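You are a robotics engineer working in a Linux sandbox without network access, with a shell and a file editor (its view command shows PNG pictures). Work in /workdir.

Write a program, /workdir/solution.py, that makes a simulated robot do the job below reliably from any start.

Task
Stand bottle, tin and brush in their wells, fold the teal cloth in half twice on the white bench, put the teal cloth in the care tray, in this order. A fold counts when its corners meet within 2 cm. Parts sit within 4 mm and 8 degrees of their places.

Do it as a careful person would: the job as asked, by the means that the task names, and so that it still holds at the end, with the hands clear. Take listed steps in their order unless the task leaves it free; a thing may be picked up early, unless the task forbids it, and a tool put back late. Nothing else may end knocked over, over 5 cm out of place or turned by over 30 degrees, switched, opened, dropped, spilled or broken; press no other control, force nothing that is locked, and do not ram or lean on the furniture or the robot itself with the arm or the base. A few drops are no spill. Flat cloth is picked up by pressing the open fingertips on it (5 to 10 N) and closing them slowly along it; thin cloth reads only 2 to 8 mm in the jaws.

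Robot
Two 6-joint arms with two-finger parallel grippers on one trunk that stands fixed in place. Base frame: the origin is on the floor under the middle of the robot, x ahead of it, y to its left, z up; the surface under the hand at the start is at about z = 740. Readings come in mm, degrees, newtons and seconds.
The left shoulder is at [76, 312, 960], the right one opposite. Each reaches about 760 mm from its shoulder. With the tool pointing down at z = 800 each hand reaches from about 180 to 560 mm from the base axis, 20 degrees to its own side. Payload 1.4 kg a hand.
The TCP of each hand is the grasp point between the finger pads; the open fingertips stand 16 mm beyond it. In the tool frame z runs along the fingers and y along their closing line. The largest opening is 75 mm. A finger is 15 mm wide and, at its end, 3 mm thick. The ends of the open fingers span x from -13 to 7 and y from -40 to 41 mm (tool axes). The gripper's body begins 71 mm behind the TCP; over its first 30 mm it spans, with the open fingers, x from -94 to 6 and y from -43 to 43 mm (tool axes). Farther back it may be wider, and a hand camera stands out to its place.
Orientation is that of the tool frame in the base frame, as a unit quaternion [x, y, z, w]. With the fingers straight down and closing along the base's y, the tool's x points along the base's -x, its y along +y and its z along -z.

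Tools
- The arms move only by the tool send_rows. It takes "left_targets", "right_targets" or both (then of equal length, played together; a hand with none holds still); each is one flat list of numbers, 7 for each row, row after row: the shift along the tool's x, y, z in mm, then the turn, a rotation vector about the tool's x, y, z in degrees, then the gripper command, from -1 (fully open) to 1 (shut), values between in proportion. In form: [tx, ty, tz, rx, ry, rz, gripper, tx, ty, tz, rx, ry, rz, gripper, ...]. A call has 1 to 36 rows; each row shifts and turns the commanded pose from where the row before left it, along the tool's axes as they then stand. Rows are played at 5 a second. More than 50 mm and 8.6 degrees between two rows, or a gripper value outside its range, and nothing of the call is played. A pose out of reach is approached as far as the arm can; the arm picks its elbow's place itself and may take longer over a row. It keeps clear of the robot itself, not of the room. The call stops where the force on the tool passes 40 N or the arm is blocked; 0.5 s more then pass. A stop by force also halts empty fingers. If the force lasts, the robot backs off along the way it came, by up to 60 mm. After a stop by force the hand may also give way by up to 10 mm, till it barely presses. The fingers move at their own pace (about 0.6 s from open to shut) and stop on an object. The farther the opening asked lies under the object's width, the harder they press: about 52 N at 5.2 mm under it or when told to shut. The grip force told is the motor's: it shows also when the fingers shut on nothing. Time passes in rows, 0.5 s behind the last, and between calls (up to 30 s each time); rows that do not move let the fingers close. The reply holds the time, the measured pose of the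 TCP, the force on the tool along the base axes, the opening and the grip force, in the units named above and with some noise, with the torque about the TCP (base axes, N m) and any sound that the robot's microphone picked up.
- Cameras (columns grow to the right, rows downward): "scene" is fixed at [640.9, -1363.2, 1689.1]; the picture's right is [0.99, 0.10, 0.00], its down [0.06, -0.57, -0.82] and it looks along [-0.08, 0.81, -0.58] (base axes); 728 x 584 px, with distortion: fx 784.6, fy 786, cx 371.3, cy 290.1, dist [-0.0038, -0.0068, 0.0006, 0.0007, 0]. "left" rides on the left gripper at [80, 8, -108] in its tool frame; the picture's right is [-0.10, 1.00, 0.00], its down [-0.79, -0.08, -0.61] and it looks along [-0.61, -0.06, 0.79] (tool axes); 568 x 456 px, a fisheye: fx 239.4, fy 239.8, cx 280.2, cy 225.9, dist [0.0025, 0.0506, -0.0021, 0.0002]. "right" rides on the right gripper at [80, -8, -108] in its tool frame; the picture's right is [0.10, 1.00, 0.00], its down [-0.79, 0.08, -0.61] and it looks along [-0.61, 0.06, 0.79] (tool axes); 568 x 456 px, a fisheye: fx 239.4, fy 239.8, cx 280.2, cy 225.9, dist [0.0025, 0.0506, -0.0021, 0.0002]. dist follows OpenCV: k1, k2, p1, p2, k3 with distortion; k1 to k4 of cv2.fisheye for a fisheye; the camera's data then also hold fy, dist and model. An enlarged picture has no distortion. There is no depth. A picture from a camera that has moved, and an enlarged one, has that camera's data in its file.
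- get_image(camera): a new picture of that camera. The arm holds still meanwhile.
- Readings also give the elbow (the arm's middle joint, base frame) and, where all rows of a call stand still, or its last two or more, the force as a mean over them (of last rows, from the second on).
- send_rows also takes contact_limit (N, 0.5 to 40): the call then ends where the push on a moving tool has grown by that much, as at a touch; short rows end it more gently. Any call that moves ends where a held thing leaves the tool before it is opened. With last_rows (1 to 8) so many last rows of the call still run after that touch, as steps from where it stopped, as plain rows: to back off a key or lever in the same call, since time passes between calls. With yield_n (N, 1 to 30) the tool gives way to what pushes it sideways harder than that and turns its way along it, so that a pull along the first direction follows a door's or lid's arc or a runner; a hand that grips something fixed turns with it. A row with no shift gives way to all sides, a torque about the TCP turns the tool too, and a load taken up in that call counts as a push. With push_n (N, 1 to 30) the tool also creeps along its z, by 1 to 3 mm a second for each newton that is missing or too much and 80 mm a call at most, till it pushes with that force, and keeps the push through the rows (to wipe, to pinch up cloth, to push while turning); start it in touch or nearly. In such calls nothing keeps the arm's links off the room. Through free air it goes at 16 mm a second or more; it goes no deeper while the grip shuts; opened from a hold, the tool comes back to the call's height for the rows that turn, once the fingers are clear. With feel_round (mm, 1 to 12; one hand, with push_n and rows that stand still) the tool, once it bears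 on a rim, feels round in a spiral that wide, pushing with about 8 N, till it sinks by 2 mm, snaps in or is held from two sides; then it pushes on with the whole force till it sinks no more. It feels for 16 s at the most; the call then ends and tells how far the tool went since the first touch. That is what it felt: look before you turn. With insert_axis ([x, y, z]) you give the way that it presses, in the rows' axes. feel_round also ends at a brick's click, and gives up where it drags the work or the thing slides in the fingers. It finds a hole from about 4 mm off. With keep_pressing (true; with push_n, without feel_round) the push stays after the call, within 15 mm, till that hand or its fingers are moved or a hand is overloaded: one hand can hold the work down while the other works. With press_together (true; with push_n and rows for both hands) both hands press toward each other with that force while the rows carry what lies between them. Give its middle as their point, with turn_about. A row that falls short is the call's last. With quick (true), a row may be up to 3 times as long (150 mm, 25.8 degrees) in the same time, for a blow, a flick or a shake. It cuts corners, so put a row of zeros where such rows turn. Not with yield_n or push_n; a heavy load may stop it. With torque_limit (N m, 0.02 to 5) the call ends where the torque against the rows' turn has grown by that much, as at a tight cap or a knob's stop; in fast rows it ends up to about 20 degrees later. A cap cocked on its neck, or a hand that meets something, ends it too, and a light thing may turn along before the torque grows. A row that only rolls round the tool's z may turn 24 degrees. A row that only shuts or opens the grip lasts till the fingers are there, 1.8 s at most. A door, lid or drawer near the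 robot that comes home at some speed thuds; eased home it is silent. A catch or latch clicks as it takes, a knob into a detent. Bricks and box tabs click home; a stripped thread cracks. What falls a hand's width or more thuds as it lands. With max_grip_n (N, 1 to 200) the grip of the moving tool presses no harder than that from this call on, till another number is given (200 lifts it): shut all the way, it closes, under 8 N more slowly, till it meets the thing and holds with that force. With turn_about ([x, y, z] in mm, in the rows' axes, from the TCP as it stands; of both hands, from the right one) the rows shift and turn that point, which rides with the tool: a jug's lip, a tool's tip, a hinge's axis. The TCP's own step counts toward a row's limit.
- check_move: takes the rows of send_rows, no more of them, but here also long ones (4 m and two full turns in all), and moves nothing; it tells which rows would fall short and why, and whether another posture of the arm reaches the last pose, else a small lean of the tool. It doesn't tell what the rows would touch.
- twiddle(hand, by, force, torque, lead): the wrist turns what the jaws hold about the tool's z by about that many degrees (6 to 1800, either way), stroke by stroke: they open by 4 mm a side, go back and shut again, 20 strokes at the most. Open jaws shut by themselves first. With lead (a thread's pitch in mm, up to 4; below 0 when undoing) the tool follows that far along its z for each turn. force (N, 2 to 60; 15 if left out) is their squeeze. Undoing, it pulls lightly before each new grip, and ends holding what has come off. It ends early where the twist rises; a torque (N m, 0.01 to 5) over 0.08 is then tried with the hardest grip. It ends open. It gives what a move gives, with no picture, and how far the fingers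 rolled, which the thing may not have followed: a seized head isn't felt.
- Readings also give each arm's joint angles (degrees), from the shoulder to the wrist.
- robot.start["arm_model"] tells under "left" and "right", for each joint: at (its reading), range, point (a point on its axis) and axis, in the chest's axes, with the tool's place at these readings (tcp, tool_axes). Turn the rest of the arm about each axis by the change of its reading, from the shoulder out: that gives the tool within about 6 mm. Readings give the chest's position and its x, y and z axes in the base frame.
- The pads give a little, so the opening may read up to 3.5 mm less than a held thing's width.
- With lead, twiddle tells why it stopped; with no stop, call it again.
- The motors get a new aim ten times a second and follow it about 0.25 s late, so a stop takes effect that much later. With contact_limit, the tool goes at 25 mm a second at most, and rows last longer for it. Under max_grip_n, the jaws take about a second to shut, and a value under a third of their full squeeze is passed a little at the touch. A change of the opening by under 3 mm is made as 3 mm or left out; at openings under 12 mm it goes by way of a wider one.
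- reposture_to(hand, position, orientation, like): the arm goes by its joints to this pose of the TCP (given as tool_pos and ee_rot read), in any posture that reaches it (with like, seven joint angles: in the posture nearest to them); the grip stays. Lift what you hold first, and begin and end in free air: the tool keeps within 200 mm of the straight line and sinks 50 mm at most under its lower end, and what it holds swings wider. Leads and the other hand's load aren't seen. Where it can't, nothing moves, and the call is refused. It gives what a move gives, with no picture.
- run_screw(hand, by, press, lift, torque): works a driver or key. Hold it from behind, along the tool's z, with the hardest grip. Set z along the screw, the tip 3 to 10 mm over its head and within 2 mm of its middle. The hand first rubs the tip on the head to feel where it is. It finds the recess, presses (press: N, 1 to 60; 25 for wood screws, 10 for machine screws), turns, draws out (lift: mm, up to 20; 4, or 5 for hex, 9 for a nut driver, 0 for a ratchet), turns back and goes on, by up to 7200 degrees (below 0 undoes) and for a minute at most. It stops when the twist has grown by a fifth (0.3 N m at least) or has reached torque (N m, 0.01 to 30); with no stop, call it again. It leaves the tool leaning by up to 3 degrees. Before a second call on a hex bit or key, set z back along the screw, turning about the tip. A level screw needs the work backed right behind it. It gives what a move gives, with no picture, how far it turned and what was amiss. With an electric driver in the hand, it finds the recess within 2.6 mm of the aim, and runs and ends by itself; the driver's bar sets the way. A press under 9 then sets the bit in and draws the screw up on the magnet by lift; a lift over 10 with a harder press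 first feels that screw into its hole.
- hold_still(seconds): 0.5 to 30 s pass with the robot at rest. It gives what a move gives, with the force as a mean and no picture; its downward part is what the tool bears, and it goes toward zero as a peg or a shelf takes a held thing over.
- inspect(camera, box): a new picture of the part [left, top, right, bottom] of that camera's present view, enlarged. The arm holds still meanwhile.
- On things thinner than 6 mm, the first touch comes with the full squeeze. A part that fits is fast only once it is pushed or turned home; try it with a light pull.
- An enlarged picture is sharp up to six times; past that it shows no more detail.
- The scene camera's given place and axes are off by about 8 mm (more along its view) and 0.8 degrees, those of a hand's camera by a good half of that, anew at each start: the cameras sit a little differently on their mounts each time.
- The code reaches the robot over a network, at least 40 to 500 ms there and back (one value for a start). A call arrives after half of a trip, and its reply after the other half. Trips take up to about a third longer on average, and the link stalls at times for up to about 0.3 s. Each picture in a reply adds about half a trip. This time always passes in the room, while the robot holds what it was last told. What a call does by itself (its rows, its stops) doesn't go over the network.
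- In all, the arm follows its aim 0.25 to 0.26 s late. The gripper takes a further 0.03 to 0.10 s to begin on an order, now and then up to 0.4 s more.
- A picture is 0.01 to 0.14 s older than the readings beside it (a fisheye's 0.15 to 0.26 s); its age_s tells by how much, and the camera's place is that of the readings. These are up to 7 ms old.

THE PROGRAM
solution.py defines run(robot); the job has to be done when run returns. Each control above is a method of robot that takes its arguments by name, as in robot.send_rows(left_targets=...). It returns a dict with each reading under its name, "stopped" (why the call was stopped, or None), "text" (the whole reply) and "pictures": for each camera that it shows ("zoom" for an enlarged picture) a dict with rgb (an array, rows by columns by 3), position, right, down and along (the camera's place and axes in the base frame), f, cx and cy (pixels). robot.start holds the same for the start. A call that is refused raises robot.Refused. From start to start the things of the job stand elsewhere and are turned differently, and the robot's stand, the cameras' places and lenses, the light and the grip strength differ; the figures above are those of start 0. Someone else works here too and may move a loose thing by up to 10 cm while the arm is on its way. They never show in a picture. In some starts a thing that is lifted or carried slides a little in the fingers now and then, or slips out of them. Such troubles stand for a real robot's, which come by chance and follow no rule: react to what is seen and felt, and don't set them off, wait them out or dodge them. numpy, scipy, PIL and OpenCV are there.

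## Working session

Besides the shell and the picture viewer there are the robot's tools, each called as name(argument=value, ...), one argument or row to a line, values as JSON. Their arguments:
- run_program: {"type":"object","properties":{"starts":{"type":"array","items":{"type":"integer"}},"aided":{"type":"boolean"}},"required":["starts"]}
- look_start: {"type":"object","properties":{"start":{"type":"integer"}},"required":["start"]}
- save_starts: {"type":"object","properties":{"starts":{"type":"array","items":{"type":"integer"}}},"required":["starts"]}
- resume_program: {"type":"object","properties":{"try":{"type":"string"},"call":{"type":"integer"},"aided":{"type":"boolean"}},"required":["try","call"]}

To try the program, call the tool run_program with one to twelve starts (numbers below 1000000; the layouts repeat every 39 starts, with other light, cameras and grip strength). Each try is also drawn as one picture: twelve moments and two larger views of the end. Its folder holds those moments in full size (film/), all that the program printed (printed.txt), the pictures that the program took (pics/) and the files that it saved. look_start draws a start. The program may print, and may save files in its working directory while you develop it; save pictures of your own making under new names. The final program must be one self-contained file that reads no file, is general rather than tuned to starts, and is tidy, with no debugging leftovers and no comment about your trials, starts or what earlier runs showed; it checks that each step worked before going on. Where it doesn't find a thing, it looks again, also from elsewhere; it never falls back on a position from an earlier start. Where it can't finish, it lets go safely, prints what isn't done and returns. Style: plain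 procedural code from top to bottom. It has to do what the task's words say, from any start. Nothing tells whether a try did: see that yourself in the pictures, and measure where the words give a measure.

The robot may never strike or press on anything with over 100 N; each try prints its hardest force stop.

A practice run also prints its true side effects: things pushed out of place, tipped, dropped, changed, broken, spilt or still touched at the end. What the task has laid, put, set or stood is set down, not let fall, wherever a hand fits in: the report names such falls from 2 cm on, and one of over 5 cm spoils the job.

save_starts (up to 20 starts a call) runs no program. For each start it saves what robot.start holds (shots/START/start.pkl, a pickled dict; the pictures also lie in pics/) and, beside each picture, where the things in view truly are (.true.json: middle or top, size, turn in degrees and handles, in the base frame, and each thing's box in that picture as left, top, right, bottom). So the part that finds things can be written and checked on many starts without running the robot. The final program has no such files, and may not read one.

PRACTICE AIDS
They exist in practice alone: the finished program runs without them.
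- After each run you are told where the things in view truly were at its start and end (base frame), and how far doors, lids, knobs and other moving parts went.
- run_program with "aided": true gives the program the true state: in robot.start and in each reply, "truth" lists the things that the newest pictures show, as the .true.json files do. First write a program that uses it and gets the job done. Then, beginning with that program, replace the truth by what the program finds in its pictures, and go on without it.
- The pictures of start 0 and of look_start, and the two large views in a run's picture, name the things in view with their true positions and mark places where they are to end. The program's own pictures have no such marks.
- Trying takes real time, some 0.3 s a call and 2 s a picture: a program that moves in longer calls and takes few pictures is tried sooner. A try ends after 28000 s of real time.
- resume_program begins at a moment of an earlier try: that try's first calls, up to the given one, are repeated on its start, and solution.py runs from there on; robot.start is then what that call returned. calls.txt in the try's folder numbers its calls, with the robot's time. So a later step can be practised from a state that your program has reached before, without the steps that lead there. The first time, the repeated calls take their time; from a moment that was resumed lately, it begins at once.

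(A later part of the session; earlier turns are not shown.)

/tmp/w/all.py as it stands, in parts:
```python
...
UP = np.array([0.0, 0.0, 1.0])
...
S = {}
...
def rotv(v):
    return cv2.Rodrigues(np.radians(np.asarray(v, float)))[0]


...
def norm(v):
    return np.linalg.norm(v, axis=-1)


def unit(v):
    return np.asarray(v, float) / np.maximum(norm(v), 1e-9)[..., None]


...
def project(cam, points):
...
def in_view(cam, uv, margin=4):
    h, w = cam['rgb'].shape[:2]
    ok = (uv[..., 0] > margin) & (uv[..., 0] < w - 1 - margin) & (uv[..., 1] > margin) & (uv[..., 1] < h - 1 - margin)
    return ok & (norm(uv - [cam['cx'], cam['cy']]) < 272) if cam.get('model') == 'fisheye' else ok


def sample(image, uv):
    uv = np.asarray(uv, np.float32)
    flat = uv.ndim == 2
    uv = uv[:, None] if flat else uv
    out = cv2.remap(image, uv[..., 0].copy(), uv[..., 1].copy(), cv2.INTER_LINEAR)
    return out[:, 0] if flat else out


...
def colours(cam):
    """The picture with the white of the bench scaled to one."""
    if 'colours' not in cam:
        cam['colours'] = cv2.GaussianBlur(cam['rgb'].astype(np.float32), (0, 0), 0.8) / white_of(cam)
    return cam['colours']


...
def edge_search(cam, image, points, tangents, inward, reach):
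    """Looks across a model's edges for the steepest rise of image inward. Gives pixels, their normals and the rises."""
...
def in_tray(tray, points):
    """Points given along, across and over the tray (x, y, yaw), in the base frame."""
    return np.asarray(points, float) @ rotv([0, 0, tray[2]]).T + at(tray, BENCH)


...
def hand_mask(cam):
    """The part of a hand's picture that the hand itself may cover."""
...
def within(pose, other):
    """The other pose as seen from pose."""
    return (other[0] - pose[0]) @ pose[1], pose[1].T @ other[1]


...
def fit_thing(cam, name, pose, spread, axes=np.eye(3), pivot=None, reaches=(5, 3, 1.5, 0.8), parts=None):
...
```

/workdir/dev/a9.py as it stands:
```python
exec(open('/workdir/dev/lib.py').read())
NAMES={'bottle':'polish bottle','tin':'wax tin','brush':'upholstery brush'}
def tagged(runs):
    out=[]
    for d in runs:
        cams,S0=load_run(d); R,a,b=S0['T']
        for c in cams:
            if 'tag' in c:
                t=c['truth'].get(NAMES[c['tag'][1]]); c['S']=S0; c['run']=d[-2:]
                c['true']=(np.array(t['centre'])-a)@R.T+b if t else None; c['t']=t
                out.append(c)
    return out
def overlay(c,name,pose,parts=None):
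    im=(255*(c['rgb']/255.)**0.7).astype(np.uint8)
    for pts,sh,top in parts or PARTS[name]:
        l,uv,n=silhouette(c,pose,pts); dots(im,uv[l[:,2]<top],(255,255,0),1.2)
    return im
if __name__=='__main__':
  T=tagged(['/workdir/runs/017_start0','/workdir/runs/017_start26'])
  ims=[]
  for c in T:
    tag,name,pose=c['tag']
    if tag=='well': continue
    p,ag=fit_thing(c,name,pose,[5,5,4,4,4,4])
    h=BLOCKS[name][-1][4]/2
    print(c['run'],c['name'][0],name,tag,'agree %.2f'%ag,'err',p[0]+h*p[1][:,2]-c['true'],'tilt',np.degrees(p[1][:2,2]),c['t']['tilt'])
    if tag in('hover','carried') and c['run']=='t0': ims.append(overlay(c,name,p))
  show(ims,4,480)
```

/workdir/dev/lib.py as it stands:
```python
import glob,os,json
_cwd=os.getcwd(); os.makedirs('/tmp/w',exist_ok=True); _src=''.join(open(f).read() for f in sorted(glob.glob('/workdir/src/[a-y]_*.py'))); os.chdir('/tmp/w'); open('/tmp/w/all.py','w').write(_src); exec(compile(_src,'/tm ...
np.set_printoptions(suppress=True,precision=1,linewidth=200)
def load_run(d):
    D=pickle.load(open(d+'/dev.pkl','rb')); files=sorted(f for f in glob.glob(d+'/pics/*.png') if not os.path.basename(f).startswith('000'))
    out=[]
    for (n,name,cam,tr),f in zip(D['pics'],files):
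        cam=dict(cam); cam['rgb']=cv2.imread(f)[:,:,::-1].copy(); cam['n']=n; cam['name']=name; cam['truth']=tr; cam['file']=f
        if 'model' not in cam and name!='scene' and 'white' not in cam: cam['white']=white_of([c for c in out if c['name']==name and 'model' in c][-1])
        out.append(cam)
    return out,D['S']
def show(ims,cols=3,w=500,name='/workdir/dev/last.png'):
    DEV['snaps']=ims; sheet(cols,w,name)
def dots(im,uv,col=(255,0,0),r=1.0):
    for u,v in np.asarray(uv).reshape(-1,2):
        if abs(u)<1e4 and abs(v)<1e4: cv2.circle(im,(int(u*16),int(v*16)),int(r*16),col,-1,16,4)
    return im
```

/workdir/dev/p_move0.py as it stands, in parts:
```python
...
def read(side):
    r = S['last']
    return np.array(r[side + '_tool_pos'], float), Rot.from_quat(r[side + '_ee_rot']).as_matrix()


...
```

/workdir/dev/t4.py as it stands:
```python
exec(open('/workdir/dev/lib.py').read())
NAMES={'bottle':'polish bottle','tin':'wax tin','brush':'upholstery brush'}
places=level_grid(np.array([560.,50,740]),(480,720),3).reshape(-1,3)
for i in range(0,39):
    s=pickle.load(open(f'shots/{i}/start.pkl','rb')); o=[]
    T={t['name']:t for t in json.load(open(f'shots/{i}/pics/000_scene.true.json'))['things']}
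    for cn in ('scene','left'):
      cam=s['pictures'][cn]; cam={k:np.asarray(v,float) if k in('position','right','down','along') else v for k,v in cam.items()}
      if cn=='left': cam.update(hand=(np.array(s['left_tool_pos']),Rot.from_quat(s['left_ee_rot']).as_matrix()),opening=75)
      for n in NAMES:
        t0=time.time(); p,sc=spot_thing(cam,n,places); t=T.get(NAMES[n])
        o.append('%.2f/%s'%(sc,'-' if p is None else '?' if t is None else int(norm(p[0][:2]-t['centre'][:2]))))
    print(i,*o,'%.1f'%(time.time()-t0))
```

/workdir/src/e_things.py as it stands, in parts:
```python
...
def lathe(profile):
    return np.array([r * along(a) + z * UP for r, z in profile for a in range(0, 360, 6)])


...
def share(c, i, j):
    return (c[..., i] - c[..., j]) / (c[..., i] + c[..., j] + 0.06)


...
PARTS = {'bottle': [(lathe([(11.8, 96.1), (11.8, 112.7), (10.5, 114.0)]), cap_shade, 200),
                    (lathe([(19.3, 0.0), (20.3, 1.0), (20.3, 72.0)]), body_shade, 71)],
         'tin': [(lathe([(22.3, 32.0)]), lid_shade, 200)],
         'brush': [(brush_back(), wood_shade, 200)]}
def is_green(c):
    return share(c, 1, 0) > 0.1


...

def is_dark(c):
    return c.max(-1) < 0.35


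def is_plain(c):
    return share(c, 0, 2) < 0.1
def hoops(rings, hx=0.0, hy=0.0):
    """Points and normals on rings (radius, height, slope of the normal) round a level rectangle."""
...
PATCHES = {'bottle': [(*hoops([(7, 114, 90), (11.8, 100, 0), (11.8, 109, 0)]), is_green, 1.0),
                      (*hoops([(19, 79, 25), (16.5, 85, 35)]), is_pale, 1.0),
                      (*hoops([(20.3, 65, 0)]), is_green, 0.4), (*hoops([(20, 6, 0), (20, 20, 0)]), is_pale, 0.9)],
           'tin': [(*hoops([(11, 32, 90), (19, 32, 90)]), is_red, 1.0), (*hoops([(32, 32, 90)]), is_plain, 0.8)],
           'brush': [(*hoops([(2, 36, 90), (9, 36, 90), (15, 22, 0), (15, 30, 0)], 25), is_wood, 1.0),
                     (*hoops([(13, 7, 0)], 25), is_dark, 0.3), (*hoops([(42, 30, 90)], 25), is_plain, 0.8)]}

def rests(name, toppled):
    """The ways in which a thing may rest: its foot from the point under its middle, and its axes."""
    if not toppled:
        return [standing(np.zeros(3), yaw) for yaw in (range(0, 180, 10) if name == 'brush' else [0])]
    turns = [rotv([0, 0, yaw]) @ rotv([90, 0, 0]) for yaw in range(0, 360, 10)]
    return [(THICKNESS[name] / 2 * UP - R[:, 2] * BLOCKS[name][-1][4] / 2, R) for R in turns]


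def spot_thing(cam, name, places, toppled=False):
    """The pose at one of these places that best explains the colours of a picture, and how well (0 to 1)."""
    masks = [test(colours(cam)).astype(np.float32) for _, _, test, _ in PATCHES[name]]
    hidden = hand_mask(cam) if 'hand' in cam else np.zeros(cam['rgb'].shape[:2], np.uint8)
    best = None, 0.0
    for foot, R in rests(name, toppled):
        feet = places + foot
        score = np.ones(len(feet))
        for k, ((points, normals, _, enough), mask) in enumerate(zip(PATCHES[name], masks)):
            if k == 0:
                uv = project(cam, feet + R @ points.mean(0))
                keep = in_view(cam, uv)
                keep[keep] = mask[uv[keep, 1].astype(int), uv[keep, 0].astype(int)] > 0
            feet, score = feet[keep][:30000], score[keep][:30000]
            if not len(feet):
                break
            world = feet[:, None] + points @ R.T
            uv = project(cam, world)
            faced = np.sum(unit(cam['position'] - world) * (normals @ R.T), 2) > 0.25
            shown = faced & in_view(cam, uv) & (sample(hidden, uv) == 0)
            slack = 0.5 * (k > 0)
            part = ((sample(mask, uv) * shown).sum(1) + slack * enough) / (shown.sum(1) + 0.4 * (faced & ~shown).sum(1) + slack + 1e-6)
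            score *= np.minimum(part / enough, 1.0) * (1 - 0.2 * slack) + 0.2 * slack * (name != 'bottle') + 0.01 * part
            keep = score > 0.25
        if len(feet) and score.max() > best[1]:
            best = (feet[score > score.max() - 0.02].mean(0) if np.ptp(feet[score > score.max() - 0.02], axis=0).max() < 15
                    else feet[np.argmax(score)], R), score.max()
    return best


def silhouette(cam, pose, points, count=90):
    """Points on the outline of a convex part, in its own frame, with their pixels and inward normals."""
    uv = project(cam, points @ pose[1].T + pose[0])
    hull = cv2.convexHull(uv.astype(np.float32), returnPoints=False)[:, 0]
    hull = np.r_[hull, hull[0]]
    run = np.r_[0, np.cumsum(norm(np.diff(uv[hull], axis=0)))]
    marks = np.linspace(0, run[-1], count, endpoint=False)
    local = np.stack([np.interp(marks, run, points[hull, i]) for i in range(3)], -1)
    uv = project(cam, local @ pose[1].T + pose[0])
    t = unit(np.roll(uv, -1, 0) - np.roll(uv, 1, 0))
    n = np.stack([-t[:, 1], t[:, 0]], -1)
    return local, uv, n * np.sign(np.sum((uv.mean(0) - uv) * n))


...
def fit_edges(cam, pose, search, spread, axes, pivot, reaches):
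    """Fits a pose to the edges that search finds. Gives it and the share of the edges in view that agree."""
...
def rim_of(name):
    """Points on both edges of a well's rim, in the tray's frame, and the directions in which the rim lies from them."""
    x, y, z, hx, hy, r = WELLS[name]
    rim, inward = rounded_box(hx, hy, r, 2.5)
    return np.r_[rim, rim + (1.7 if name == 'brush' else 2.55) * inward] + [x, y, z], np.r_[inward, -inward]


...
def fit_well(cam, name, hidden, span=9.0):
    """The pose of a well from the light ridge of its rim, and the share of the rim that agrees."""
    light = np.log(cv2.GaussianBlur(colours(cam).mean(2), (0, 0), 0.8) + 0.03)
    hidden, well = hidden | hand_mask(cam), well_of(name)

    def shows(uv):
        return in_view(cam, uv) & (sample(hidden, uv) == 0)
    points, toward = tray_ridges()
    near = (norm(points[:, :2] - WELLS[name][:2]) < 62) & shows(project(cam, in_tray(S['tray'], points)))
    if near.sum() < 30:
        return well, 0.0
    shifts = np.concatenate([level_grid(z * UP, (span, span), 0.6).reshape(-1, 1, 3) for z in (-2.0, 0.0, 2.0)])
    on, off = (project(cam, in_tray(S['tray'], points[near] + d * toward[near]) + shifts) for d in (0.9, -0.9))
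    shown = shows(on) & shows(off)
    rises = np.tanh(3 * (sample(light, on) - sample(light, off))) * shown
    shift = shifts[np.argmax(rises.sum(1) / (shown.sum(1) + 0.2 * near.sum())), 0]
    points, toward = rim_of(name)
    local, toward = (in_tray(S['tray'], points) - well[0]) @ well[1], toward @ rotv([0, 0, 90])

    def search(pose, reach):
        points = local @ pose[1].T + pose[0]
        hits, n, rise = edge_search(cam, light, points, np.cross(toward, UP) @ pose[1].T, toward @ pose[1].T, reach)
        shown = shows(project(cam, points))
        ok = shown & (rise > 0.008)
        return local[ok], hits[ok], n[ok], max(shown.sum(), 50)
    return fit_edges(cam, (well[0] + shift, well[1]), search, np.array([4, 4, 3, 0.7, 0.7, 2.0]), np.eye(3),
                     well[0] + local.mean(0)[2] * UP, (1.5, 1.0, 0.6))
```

View /workdir/dev/last.png

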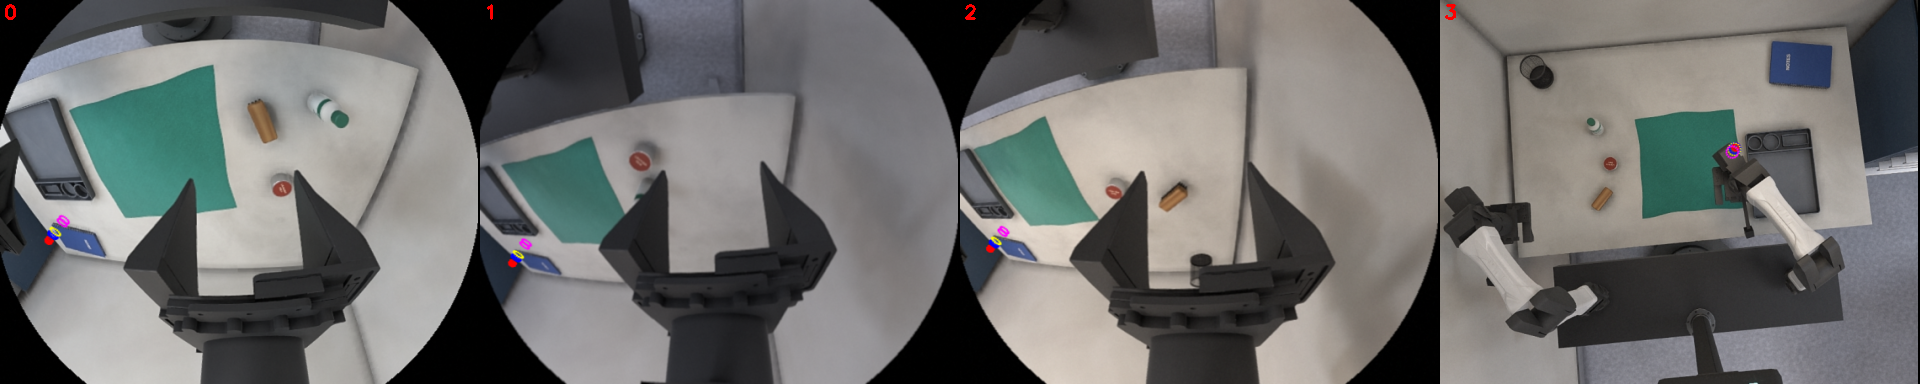

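```bash
cd /workdir && python3 - <<'E'
s=open('src/e_things.py').read()
s=s.replace("    return share(c, 1, 0) > 0.1\n","    return (share(c, 1, 0) > 0.1) & (share(c, 1, 2) > 0.0)\n")
a=s.index('def spot_thing('); b=s.index('def silhouette(')
new='''def spot_thing(cam, name, places, toppled=False):
    """The pose at one of these places that best explains the colours of a picture, and how well (0 to 1)."""
    masks = [test(colours(cam)).astype(np.float32) for _, _, test, _ in PATCHES[name]]
    hidden = hand_mask(cam) if 'hand' in cam else np.zeros(masks[0].shape, np.uint8)
    best = None, 0.0
    for foot, R in rests(name, toppled):
        uv = project(cam, places + foot + R @ PATCHES[name][0][0].mean(0))
        keep = in_view(cam, uv)
        keep[keep] = masks[0][uv[keep, 1].astype(int), uv[keep, 0].astype(int)] > 0
        feet = places[keep][:30000] + foot
        score = np.ones(len(feet))
        for (points, normals, _, enough), mask in zip(PATCHES[name], masks):
            if len(feet):
                world = feet[:, None] + points @ R.T
                uv = project(cam, world)
                faced = np.sum(unit(cam['position'] - world) * (normals @ R.T), 2) > 0.25
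                shown = faced & in_view(cam, uv) & (sample(hidden, uv) == 0)
                part = ((sample(mask, uv) * shown).sum(1) + 0.5 * enough) / (0.6 * shown.sum(1) + 0.4 * faced.sum(1) + 0.5)
                score *= 0.97 * np.minimum(part / enough, 1.0) + 0.03 * part
                feet, score = feet[score > 0.25], score[score > 0.25]
        if len(feet) and score.max() > best[1]:
            peak = (score > score.max() - 0.02) & (norm(feet - feet[np.argmax(score)]) < 10)
            best = (feet[peak].mean(0), R), score.max()
    return best


'''
s=s[:a]+new+s[b:]
s=s.replace("(*hoops([(13, 7, 0)], 25), is_dark, 0.3), ","")
s=s.replace('''def is_dark(c):
    return c.max(-1) < 0.35


''','')
a=s.index("    shift = shifts[np.argmax(rises.sum(1)")
s=s[:a]+'''    score, shifts = rises.sum(1) / (shown.sum(1) + 0.2 * near.sum()), shifts[:, 0]
    points, toward = rim_of(name)
    local, toward = (in_tray(S['tray'], points) - well[0]) @ well[1], toward @ rotv([0, 0, 90])

    def search(pose, reach):
        points = local @ pose[1].T + pose[0]
        hits, n, rise = edge_search(cam, light, points, np.cross(toward, UP) @ pose[1].T, toward @ pose[1].T, reach)
        shown = shows(project(cam, points))
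        ok = shown & (rise > 0.008)
        return local[ok], hits[ok], n[ok], max(shown.sum(), 50)
    fits, sight_line = [], unit(well[0] - cam['position'])
    for _ in range(5):
        shift = shifts[np.argmax(score)]
        fits.append(fit_edges(cam, (well[0] + shift, well[1]), search, np.array([4, 4, 3, 0.7, 0.7, 2.0]), np.eye(3),
                              well[0] + local.mean(0)[2] * UP, (1.5, 1.0, 0.6)))
        score[norm(np.cross(shifts - shift, sight_line)) < 2.2] = -np.inf
    return max(fits, key=lambda f: f[1])
'''
open('src/e_things.py','w').write(s)
E
python3 dev/t4.py | awk '{printf "%s | ", $0; if (NR%2==0) print ""}'; python3 dev/a10.py | grep -v outer
```

```text
0 0.75/6 0.99/7 1.00/9 0.48/194 0.00/- 0.00/- 0.4 | 1 0.61/10 0.99/10 0.87/13 0.98/7 1.00/6 1.00/14 0.4 | 
2 0.89/21 1.00/19 0.99/21 0.95/20 0.00/- 0.29/53 0.4 | 3 0.96/14 1.00/13 1.00/16 0.50/354 0.63/48 1.00/44 0.5 | 
4 0.88/24 0.96/22 1.00/25 0.48/196 0.97/16 0.00/- 0.3 | 5 0.99/26 1.00/23 0.75/30 0.44/317 0.94/29 0.60/14 0.4 | 
6 0.86/24 1.00/23 0.90/25 0.64/332 0.98/22 0.99/14 0.4 | 7 0.94/33 1.00/32 1.00/29 0.49/271 0.00/- 0.55/54 0.4 | 
8 0.90/5 0.98/4 1.00/6 0.95/19 0.79/22 1.00/5 0.5 | 9 0.86/45 0.95/46 0.98/60 0.47/335 0.00/- 1.00/33 0.5 | 
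10 0.89/32 1.00/31 0.99/38 0.48/210 1.00/31 0.98/22 0.5 | 11 0.91/28 1.00/25 1.00/24 0.55/383 0.00/- 0.85/12 0.5 | 
12 0.91/7 1.00/8 0.99/8 0.45/323 0.92/23 0.00/- 0.4 | 13 0.88/22 0.99/21 1.00/17 0.41/289 0.00/- 0.00/- 0.4 | 
14 0.88/11 1.00/6 1.00/6 0.87/8 0.00/- 0.00/- 0.3 | 15 0.84/9 1.00/8 0.56/15 0.56/234 0.00/- 0.99/23 0.5 | 
16 0.87/31 0.99/31 0.99/34 0.43/385 0.00/- 0.98/23 0.5 | 17 0.89/31 1.00/29 0.99/28 0.64/8 0.00/- 0.99/8 0.4 | 
18 0.86/20 0.44/27 1.00/21 0.52/367 0.99/24 0.78/19 0.4 | 19 0.86/29 1.00/30 0.69/49 0.49/488 0.84/26 0.98/23 0.4 | 
20 0.90/27 1.00/28 1.00/25 0.49/492 0.87/34 0.00/- 0.3 | 21 0.88/41 0.99/41 0.97/34 0.54/291 0.00/- 0.58/8 0.4 | 
22 0.93/23 0.98/25 0.79/21 0.45/378 0.96/27 0.97/23 0.4 | 23 0.73/456 1.00/13 1.00/11 0.49/394 0.00/- 0.97/18 0.4 | 
24 0.93/41 0.64/43 0.99/40 0.36/94 1.00/7 0.87/3 0.5 | 25 0.89/6 1.00/4 1.00/6 0.35/421 0.76/20 0.99/20 0.4 | 
26 0.84/29 0.95/33 1.00/31 0.48/346 1.00/23 0.00/- 0.3 | 27 0.91/11 0.99/8 1.00/14 0.36/252 0.00/- 0.87/11 0.4 | 
28 0.95/34 0.99/37 1.00/34 0.99/30 0.40/15 0.00/- 0.3 | 29 0.84/5 0.99/6 1.00/10 0.43/476 0.72/17 0.98/21 0.4 | 
30 0.91/20 0.97/17 0.99/19 0.45/388 0.00/- 0.85/16 0.4 | 31 0.72/45 0.97/46 1.00/46 0.48/306 0.30/28 0.99/30 0.4 | 
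32 0.93/6 1.00/6 0.87/7 0.46/197 0.00/- 0.95/36 0.5 | 33 0.87/22 1.00/22 1.00/22 0.26/231 0.00/- 0.66/23 0.5 | 
34 0.95/64 1.00/61 1.00/44 0.78/29 0.93/18 0.00/- 0.5 | 35 0.85/12 1.00/10 0.99/9 0.40/287 1.00/9 0.63/5 0.4 | 
36 0.89/22 1.00/30 1.00/29 0.52/421 0.98/10 1.00/14 0.5 | 37 0.95/22 1.00/22 1.00/21 0.48/124 0.00/- 0.97/27 0.4 | 
38 0.92/3 1.00/1 1.00/2 0.92/25 0.00/- 0.00/- 0.4 | t0 bottle agree 0.84 err well [0.12 0.57 1.21] err item [1.1  0.96 0.85] diff [-0.98 -0.39  0.36] view [ 0.6   0.07 -0.8 ] [0.15 0.37]
t0 tin agree 0.96 err well [ 0.7   0.73 -0.12] err item [1.5  2.95 0.49] diff [-0.8  -2.23 -0.62] view [ 0.18  0.71 -0.68] [0.04 0.17]
t0 brush agree 0.95 err well [ 0.87 -0.73  2.72] err item [ 1.34 -2.16  2.98] diff [-0.47  1.44 -0.25] view [ 0.    0.46 -0.89] [0.23 0.16]
26 bottle agree 0.90 err well [0.22 0.11 1.31] err item [1.07 0.81 0.76] diff [-0.85 -0.7   0.55] view [ 0.66  0.21 -0.72] [0.09 0.28]
26 tin agree 0.86 err well [ 0.09 -1.29 -0.98] err item [0.69 0.41 0.17] diff [-0.6  -1.7  -1.15] view [ 0.41  0.72 -0.57] [0.15 0.07]
26 brush agree 0.93 err well [-0.22 -3.83  1.43] err item [ 0.24 -3.63  0.04] diff [-0.46 -0.2   1.39] view [-0.02  0.45 -0.89] [-0.07  0.15]
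36 bottle agree 0.84 err well [-0.42 -0.22  1.6 ] err item [-0.24 -0.08  0.97] diff [-0.18 -0.14  0.63] view [ 0.59  0.07 -0.8 ] [0.22 0.37]
36 tin agree 0.91 err well [-0.43 -0.5  -0.98] err item [ 0.46 -0.61 -6.18] diff [-0.89  0.11  5.2 ] view [ 0.39  0.66 -0.65] [0.04 0.01]
36 brush agree 0.94 err well [ 0.33 -1.29  4.3 ] err item [ 1.28 -1.12  1.93] diff [-0.96 -0.17  2.37] view [ 0.02  0.26 -0.97] [-0.01  0.02]
```

```bash
cd /workdir && cat > dev/a13.py <<'E'
__name__='x'
exec(open('/workdir/dev/a9.py').read())
T=tagged(['/workdir/runs/017_start0','/workdir/runs/017_start26','/workdir/runs/017_start36'])
ims=[]
for c in T:
    tag,name,pose=c['tag']
    if tag=='well' or name!='tin': continue
    p,ag=fit_thing(c,name,pose,[5,5,4,4,4,4])
    e=p[0]+16*p[1][:,2]-c['true']; v=unit(c['true']+16*UP-c['position'])
    h=within(c['hand'],(p[0]+16*p[1][:,2],p[1]))[0]
    print(c['run'],c['name'][0],tag,'%.2f'%ag,'err',e,'along %.1f'%(e@v),'v',v,'tilt',np.degrees(p[1][:2,2]),c['t']['tilt'],'hand',h, c['t']['foot_top_z'])
    if c['run']=='36' and c['name']=='right': ims.append(overlay(c,name,p))
show(ims,6,320)
E
python3 dev/a13.py
```

```text
t0 l hover 1.00 err [ 1.2  0.4 -2.5] along 2.6 v [ 0.7 -0.1 -0.7] tilt [-0.2 -0.5] 0 hand [ 4.9 -0.3 72. ] [740.0, 772.0]
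t0 l open 1.00 err [ 1.2 -0.1 -1.7] along 2.0 v [ 0.8 -0.1 -0.6] tilt [-0.2 -0.5] 0 hand [ 1.   0.1 21.6] [740.0, 772.0]
t0 l held 1.00 err [ 1.5 -0.1 -1.5] along 2.1 v [ 0.8 -0.1 -0.6] tilt [ 0.7 -0.5] 1 hand [ 1.1  0.9 21.7] [748.0, 780.0]
t0 l carried 1.00 err [ 1.1 -4.1  0.1] along 3.0 v [ 0.5 -0.6 -0.6] tilt [-0.5 -0.3] 1 hand [ 1.8  0.7 22.7] [753.0, 786.0]
t0 l down 1.00 err [ 0.5 -4.3  0.7] along 2.4 v [ 0.5 -0.6 -0.6] tilt [-0.4 -0.3] 1 hand [ 1.1  0.5 21.7] [741.0, 773.0]
t0 r hover 1.00 err [ 0.4  3.1 -1.8] along 2.7 v [ 0.7  0.5 -0.5] tilt [0.1 0.1] 0 hand [ 2.9  4.6 57.9] [741.0, 773.0]
t0 r open 1.00 err [ 0.3  3.5 -0.7] along 2.5 v [ 0.7  0.6 -0.4] tilt [0.1 0.2] 0 hand [ 4.9  3.  21.5] [741.0, 773.0]
t0 r held 1.00 err [ 0.2  2.5 -0.5] along 1.7 v [ 0.7  0.5 -0.4] tilt [0.1 0.4] 0 hand [ 6.1  0.7 21.8] [741.0, 773.0]
t0 r carried 1.00 err [1.5 3.  0.5] along 2.8 v [ 0.2  0.9 -0.4] tilt [0.1 0.2] 0 hand [ 6.3  1.1 21.9] [773.0, 805.0]
t0 r rim 1.00 err [ 0.8  2.8 -0.8] along 2.9 v [ 0.2  0.9 -0.4] tilt [-0.3  0.4] 0 hand [ 6.2  1.1 21.6] [762.0, 794.0]
t0 r down 1.00 err [ 0.7  5.3 -2.6] along 5.8 v [ 0.2  0.9 -0.4] tilt [-0.5  0.3] 1 hand [ 6.2  1.  21.8] [744.0, 776.0]
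26 l hover 1.00 err [ 0.2  3.2 -0.9] along 1.6 v [ 0.6  0.2 -0.8] tilt [ 0.2 -0.5] 0 hand [ 5.7  4.  67. ] [740.0, 772.0]
26 l open 1.00 err [ 0.2  3.5 -0.2] along 1.2 v [ 0.7  0.3 -0.6] tilt [ 0.1 -0.6] 0 hand [ 0.2  3.2 20.8] [740.0, 772.0]
26 l held 1.00 err [0.1 3.3 0.9] along 0.3 v [ 0.7  0.3 -0.7] tilt [ 1.1 -0.2] 1 hand [ 0.7  1.  20.8] [745.0, 778.0]
26 l carried 1.00 err [ 1.1 -3.   0.7] along 1.7 v [ 0.6 -0.5 -0.7] tilt [-0.2  0.3] 0 hand [ 0.8  0.5 20.9] [755.0, 787.0]
26 l down 1.00 err [ 0.5 -2.3 -0.3] along 1.6 v [ 0.6 -0.5 -0.6] tilt [-0.6  0.6] 1 hand [ 0.7  0.6 20.9] [744.0, 777.0]
26 r hover 1.00 err [ 0.8  3.5 -1.3] along 3.1 v [ 0.7  0.6 -0.4] tilt [ 0.5 -0. ] 0 hand [11.   1.9 66.4] [741.0, 773.0]
26 r open 1.00 err [ 0.7  3.7 -0.5] along 3.0 v [ 0.7  0.6 -0.2] tilt [ 0.5 -0. ] 0 hand [ 6.3  2.5 20.3] [741.0, 773.0]
26 r held 1.00 err [1.3 3.5 0.3] along 3.1 v [ 0.7  0.6 -0.2] tilt [1.7 1. ] 2 hand [ 5.4  1.  19.8] [745.0, 778.0]
26 r carried 1.00 err [0.7 0.4 0.2] along 0.6 v [ 0.4  0.9 -0.2] tilt [0.9 0.1] 1 hand [ 5.3  1.4 19.8] [773.0, 806.0]
26 r rim 1.00 err [ 0.3 -0.1  0.6] along -0.1 v [ 0.5  0.9 -0.2] tilt [1.1 0.1] 1 hand [ 5.4  1.4 19. ] [756.0, 789.0]
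26 r down 1.00 err [ 0.6 -3.1 -3.5] along -2.3 v [ 0.4  0.9 -0.1] tilt [-2.7  0.2] 3 hand [ 6.6  1.5 18.1] [743.0, 779.0]
36 l hover 1.00 err [ 2.  -0.5 -2.9] along 3.5 v [ 0.6 -0.2 -0.7] tilt [-0.1 -0.3] 0 hand [ 5.1  0.9 71.5] [740.0, 772.0]
36 l open 1.00 err [ 2.2 -0.8 -2.6] along 3.5 v [ 0.7 -0.3 -0.6] tilt [-0.1 -0.4] 0 hand [ 1.  -0.4 23.6] [740.0, 772.0]
36 l held 1.00 err [ 3.  -0.1 -2. ] along 3.5 v [ 0.7 -0.3 -0.6] tilt [ 0.5 -0.5] 1 hand [ 2.3  0.4 22.8] [749.0, 781.0]
36 l carried 1.00 err [ 3.  -1.9 -0.6] along 3.0 v [ 0.5 -0.6 -0.6] tilt [-0.1 -0.4] 1 hand [ 2.6  0.8 23. ] [750.0, 783.0]
36 l down 1.00 err [ 1.4 -3.4 -1.1] along 3.4 v [ 0.6 -0.6 -0.6] tilt [-1.3  0.6] 1 hand [ 2.4  0.7 22.6] [743.0, 776.0]
36 r hover 1.00 err [-0.   3.   1.5] along 1.0 v [ 0.7  0.6 -0.4] tilt [2.3 5.4] 6 hand [-3.3  3.8 56.4] [740.0, 779.0]
36 r open 0.00 err [ 0.  0. -3.] along 1.0 v [ 0.7  0.6 -0.3] tilt [0. 0.] 6 hand [ 8.1  0.1 18.9] [740.0, 779.0]
36 r held 0.00 err [-0.7  1.9 -4.3] along 2.1 v [ 0.7  0.6 -0.4] tilt [1.4 1.1] 7 hand [ 8.2 -0.2 19.5] [742.0, 780.0]
36 r carried 0.00 err [ 0.5 -0.6 -6.2] along 1.6 v [ 0.5  0.8 -0.3] tilt [ 0.1 -0.2] 4 hand [ 8.2 -0.2 19.5] [781.0, 816.0]
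36 r rim 0.00 err [ 1.1  0.8 -6. ] along 3.1 v [ 0.5  0.8 -0.3] tilt [0.2 0.1] 5 hand [ 8.2 -0.2 19.5] [763.0, 799.0]
36 r down 0.00 err [ 0.5  0.7 -9.7] along 3.1 v [ 0.5  0.8 -0.2] tilt [-2.6 -2.2] 2 hand [ 8.2 -0.2 19.5] [744.0, 777.0]
```

View /workdir/dev/last.png

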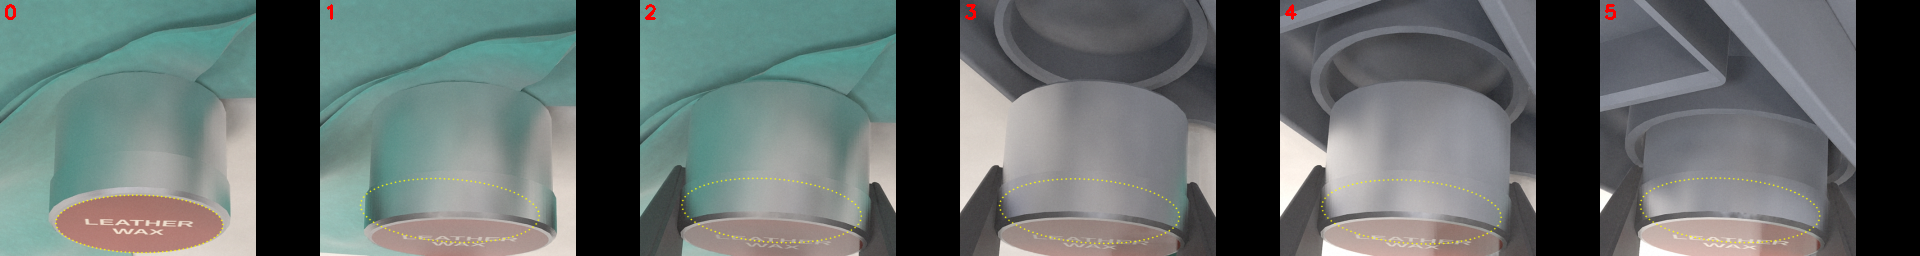

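```bash
cd /workdir && python3 - <<'E'
s=open('src/e_things.py').read()
s=s.replace("'tin': [(lathe([(22.3, 32.0)]), lid_shade, 200)],","'tin': [(lathe([(22.0, 32.0)]), lid_shade, 200), (lathe([(23.4, 0.3), (23.4, 20.0)]), body_shade, 19)],")
open('src/e_things.py','w').write(s)
E
cat > dev/a14.py <<'E'
__name__='x'
exec(open('/workdir/dev/a9.py').read())
T=[c for c in tagged(['/workdir/runs/017_start0','/workdir/runs/017_start26','/workdir/runs/017_start36']) if c['tag'][0]!='well' and c['tag'][1]=='tin']
for r,z in ((23.0,0.3),(23.4,0.3),(23.8,0.3),(23.4,1.0)):
  PARTS['tin'][1]=(lathe([(r, z), (r, 20.0)]), body_shade, 19); o=[]
  for c in T:
    tag,name,pose=c['tag']
    p,ag=fit_thing(c,name,pose,[5,5,4,4,4,4]); p0,ag0=fit_thing(c,name,pose,[5,5,4,4,4,4],parts=PARTS['tin'][:1])
    e=p[0]+16*p[1][:,2]-c['true']; v=unit(c['true']+16*UP-c['position'])
    o.append([ag,e@v,norm(e),norm(p[0]-p0[0]) if ag0>.5 else 0])
  o=np.array(o); np.set_printoptions(precision=2); print(r,z,np.median(o,0),o.max(0),o[-5:,0],o[-5:,2], o[:,0].min())
E
python3 dev/a14.py
```

```text
23.0 0.3 [0.88 0.4  2.54 0.22] [0.99 5.17 9.35 6.44] [0.21 0.14 0.77 0.38 0.27] [6.15 7.48 0.75 9.35 3.78] 0.13740458015267176
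23.4 0.3 [0.88 1.5  3.1  1.3 ] [0.99 4.3  9.38 5.1 ] [0.19 0.13 0.55 0.41 0.21] [5.2  4.25 0.7  9.38 8.54] 0.13178294573643412
23.8 0.3 [0.85 2.68 3.87 2.51] [0.99 4.97 9.56 3.87] [0.19 0.14 0.14 0.4  0.22] [3.74 5.35 4.48 8.58 9.56] 0.13559322033898305
23.4 1.0 [0.86 0.33 2.28 0.28] [0.99 4.59 8.45 6.84] [0.19 0.13 0.49 0.95 0.26] [5.71 5.17 0.36 0.97 4.32] 0.13076923076923078
```

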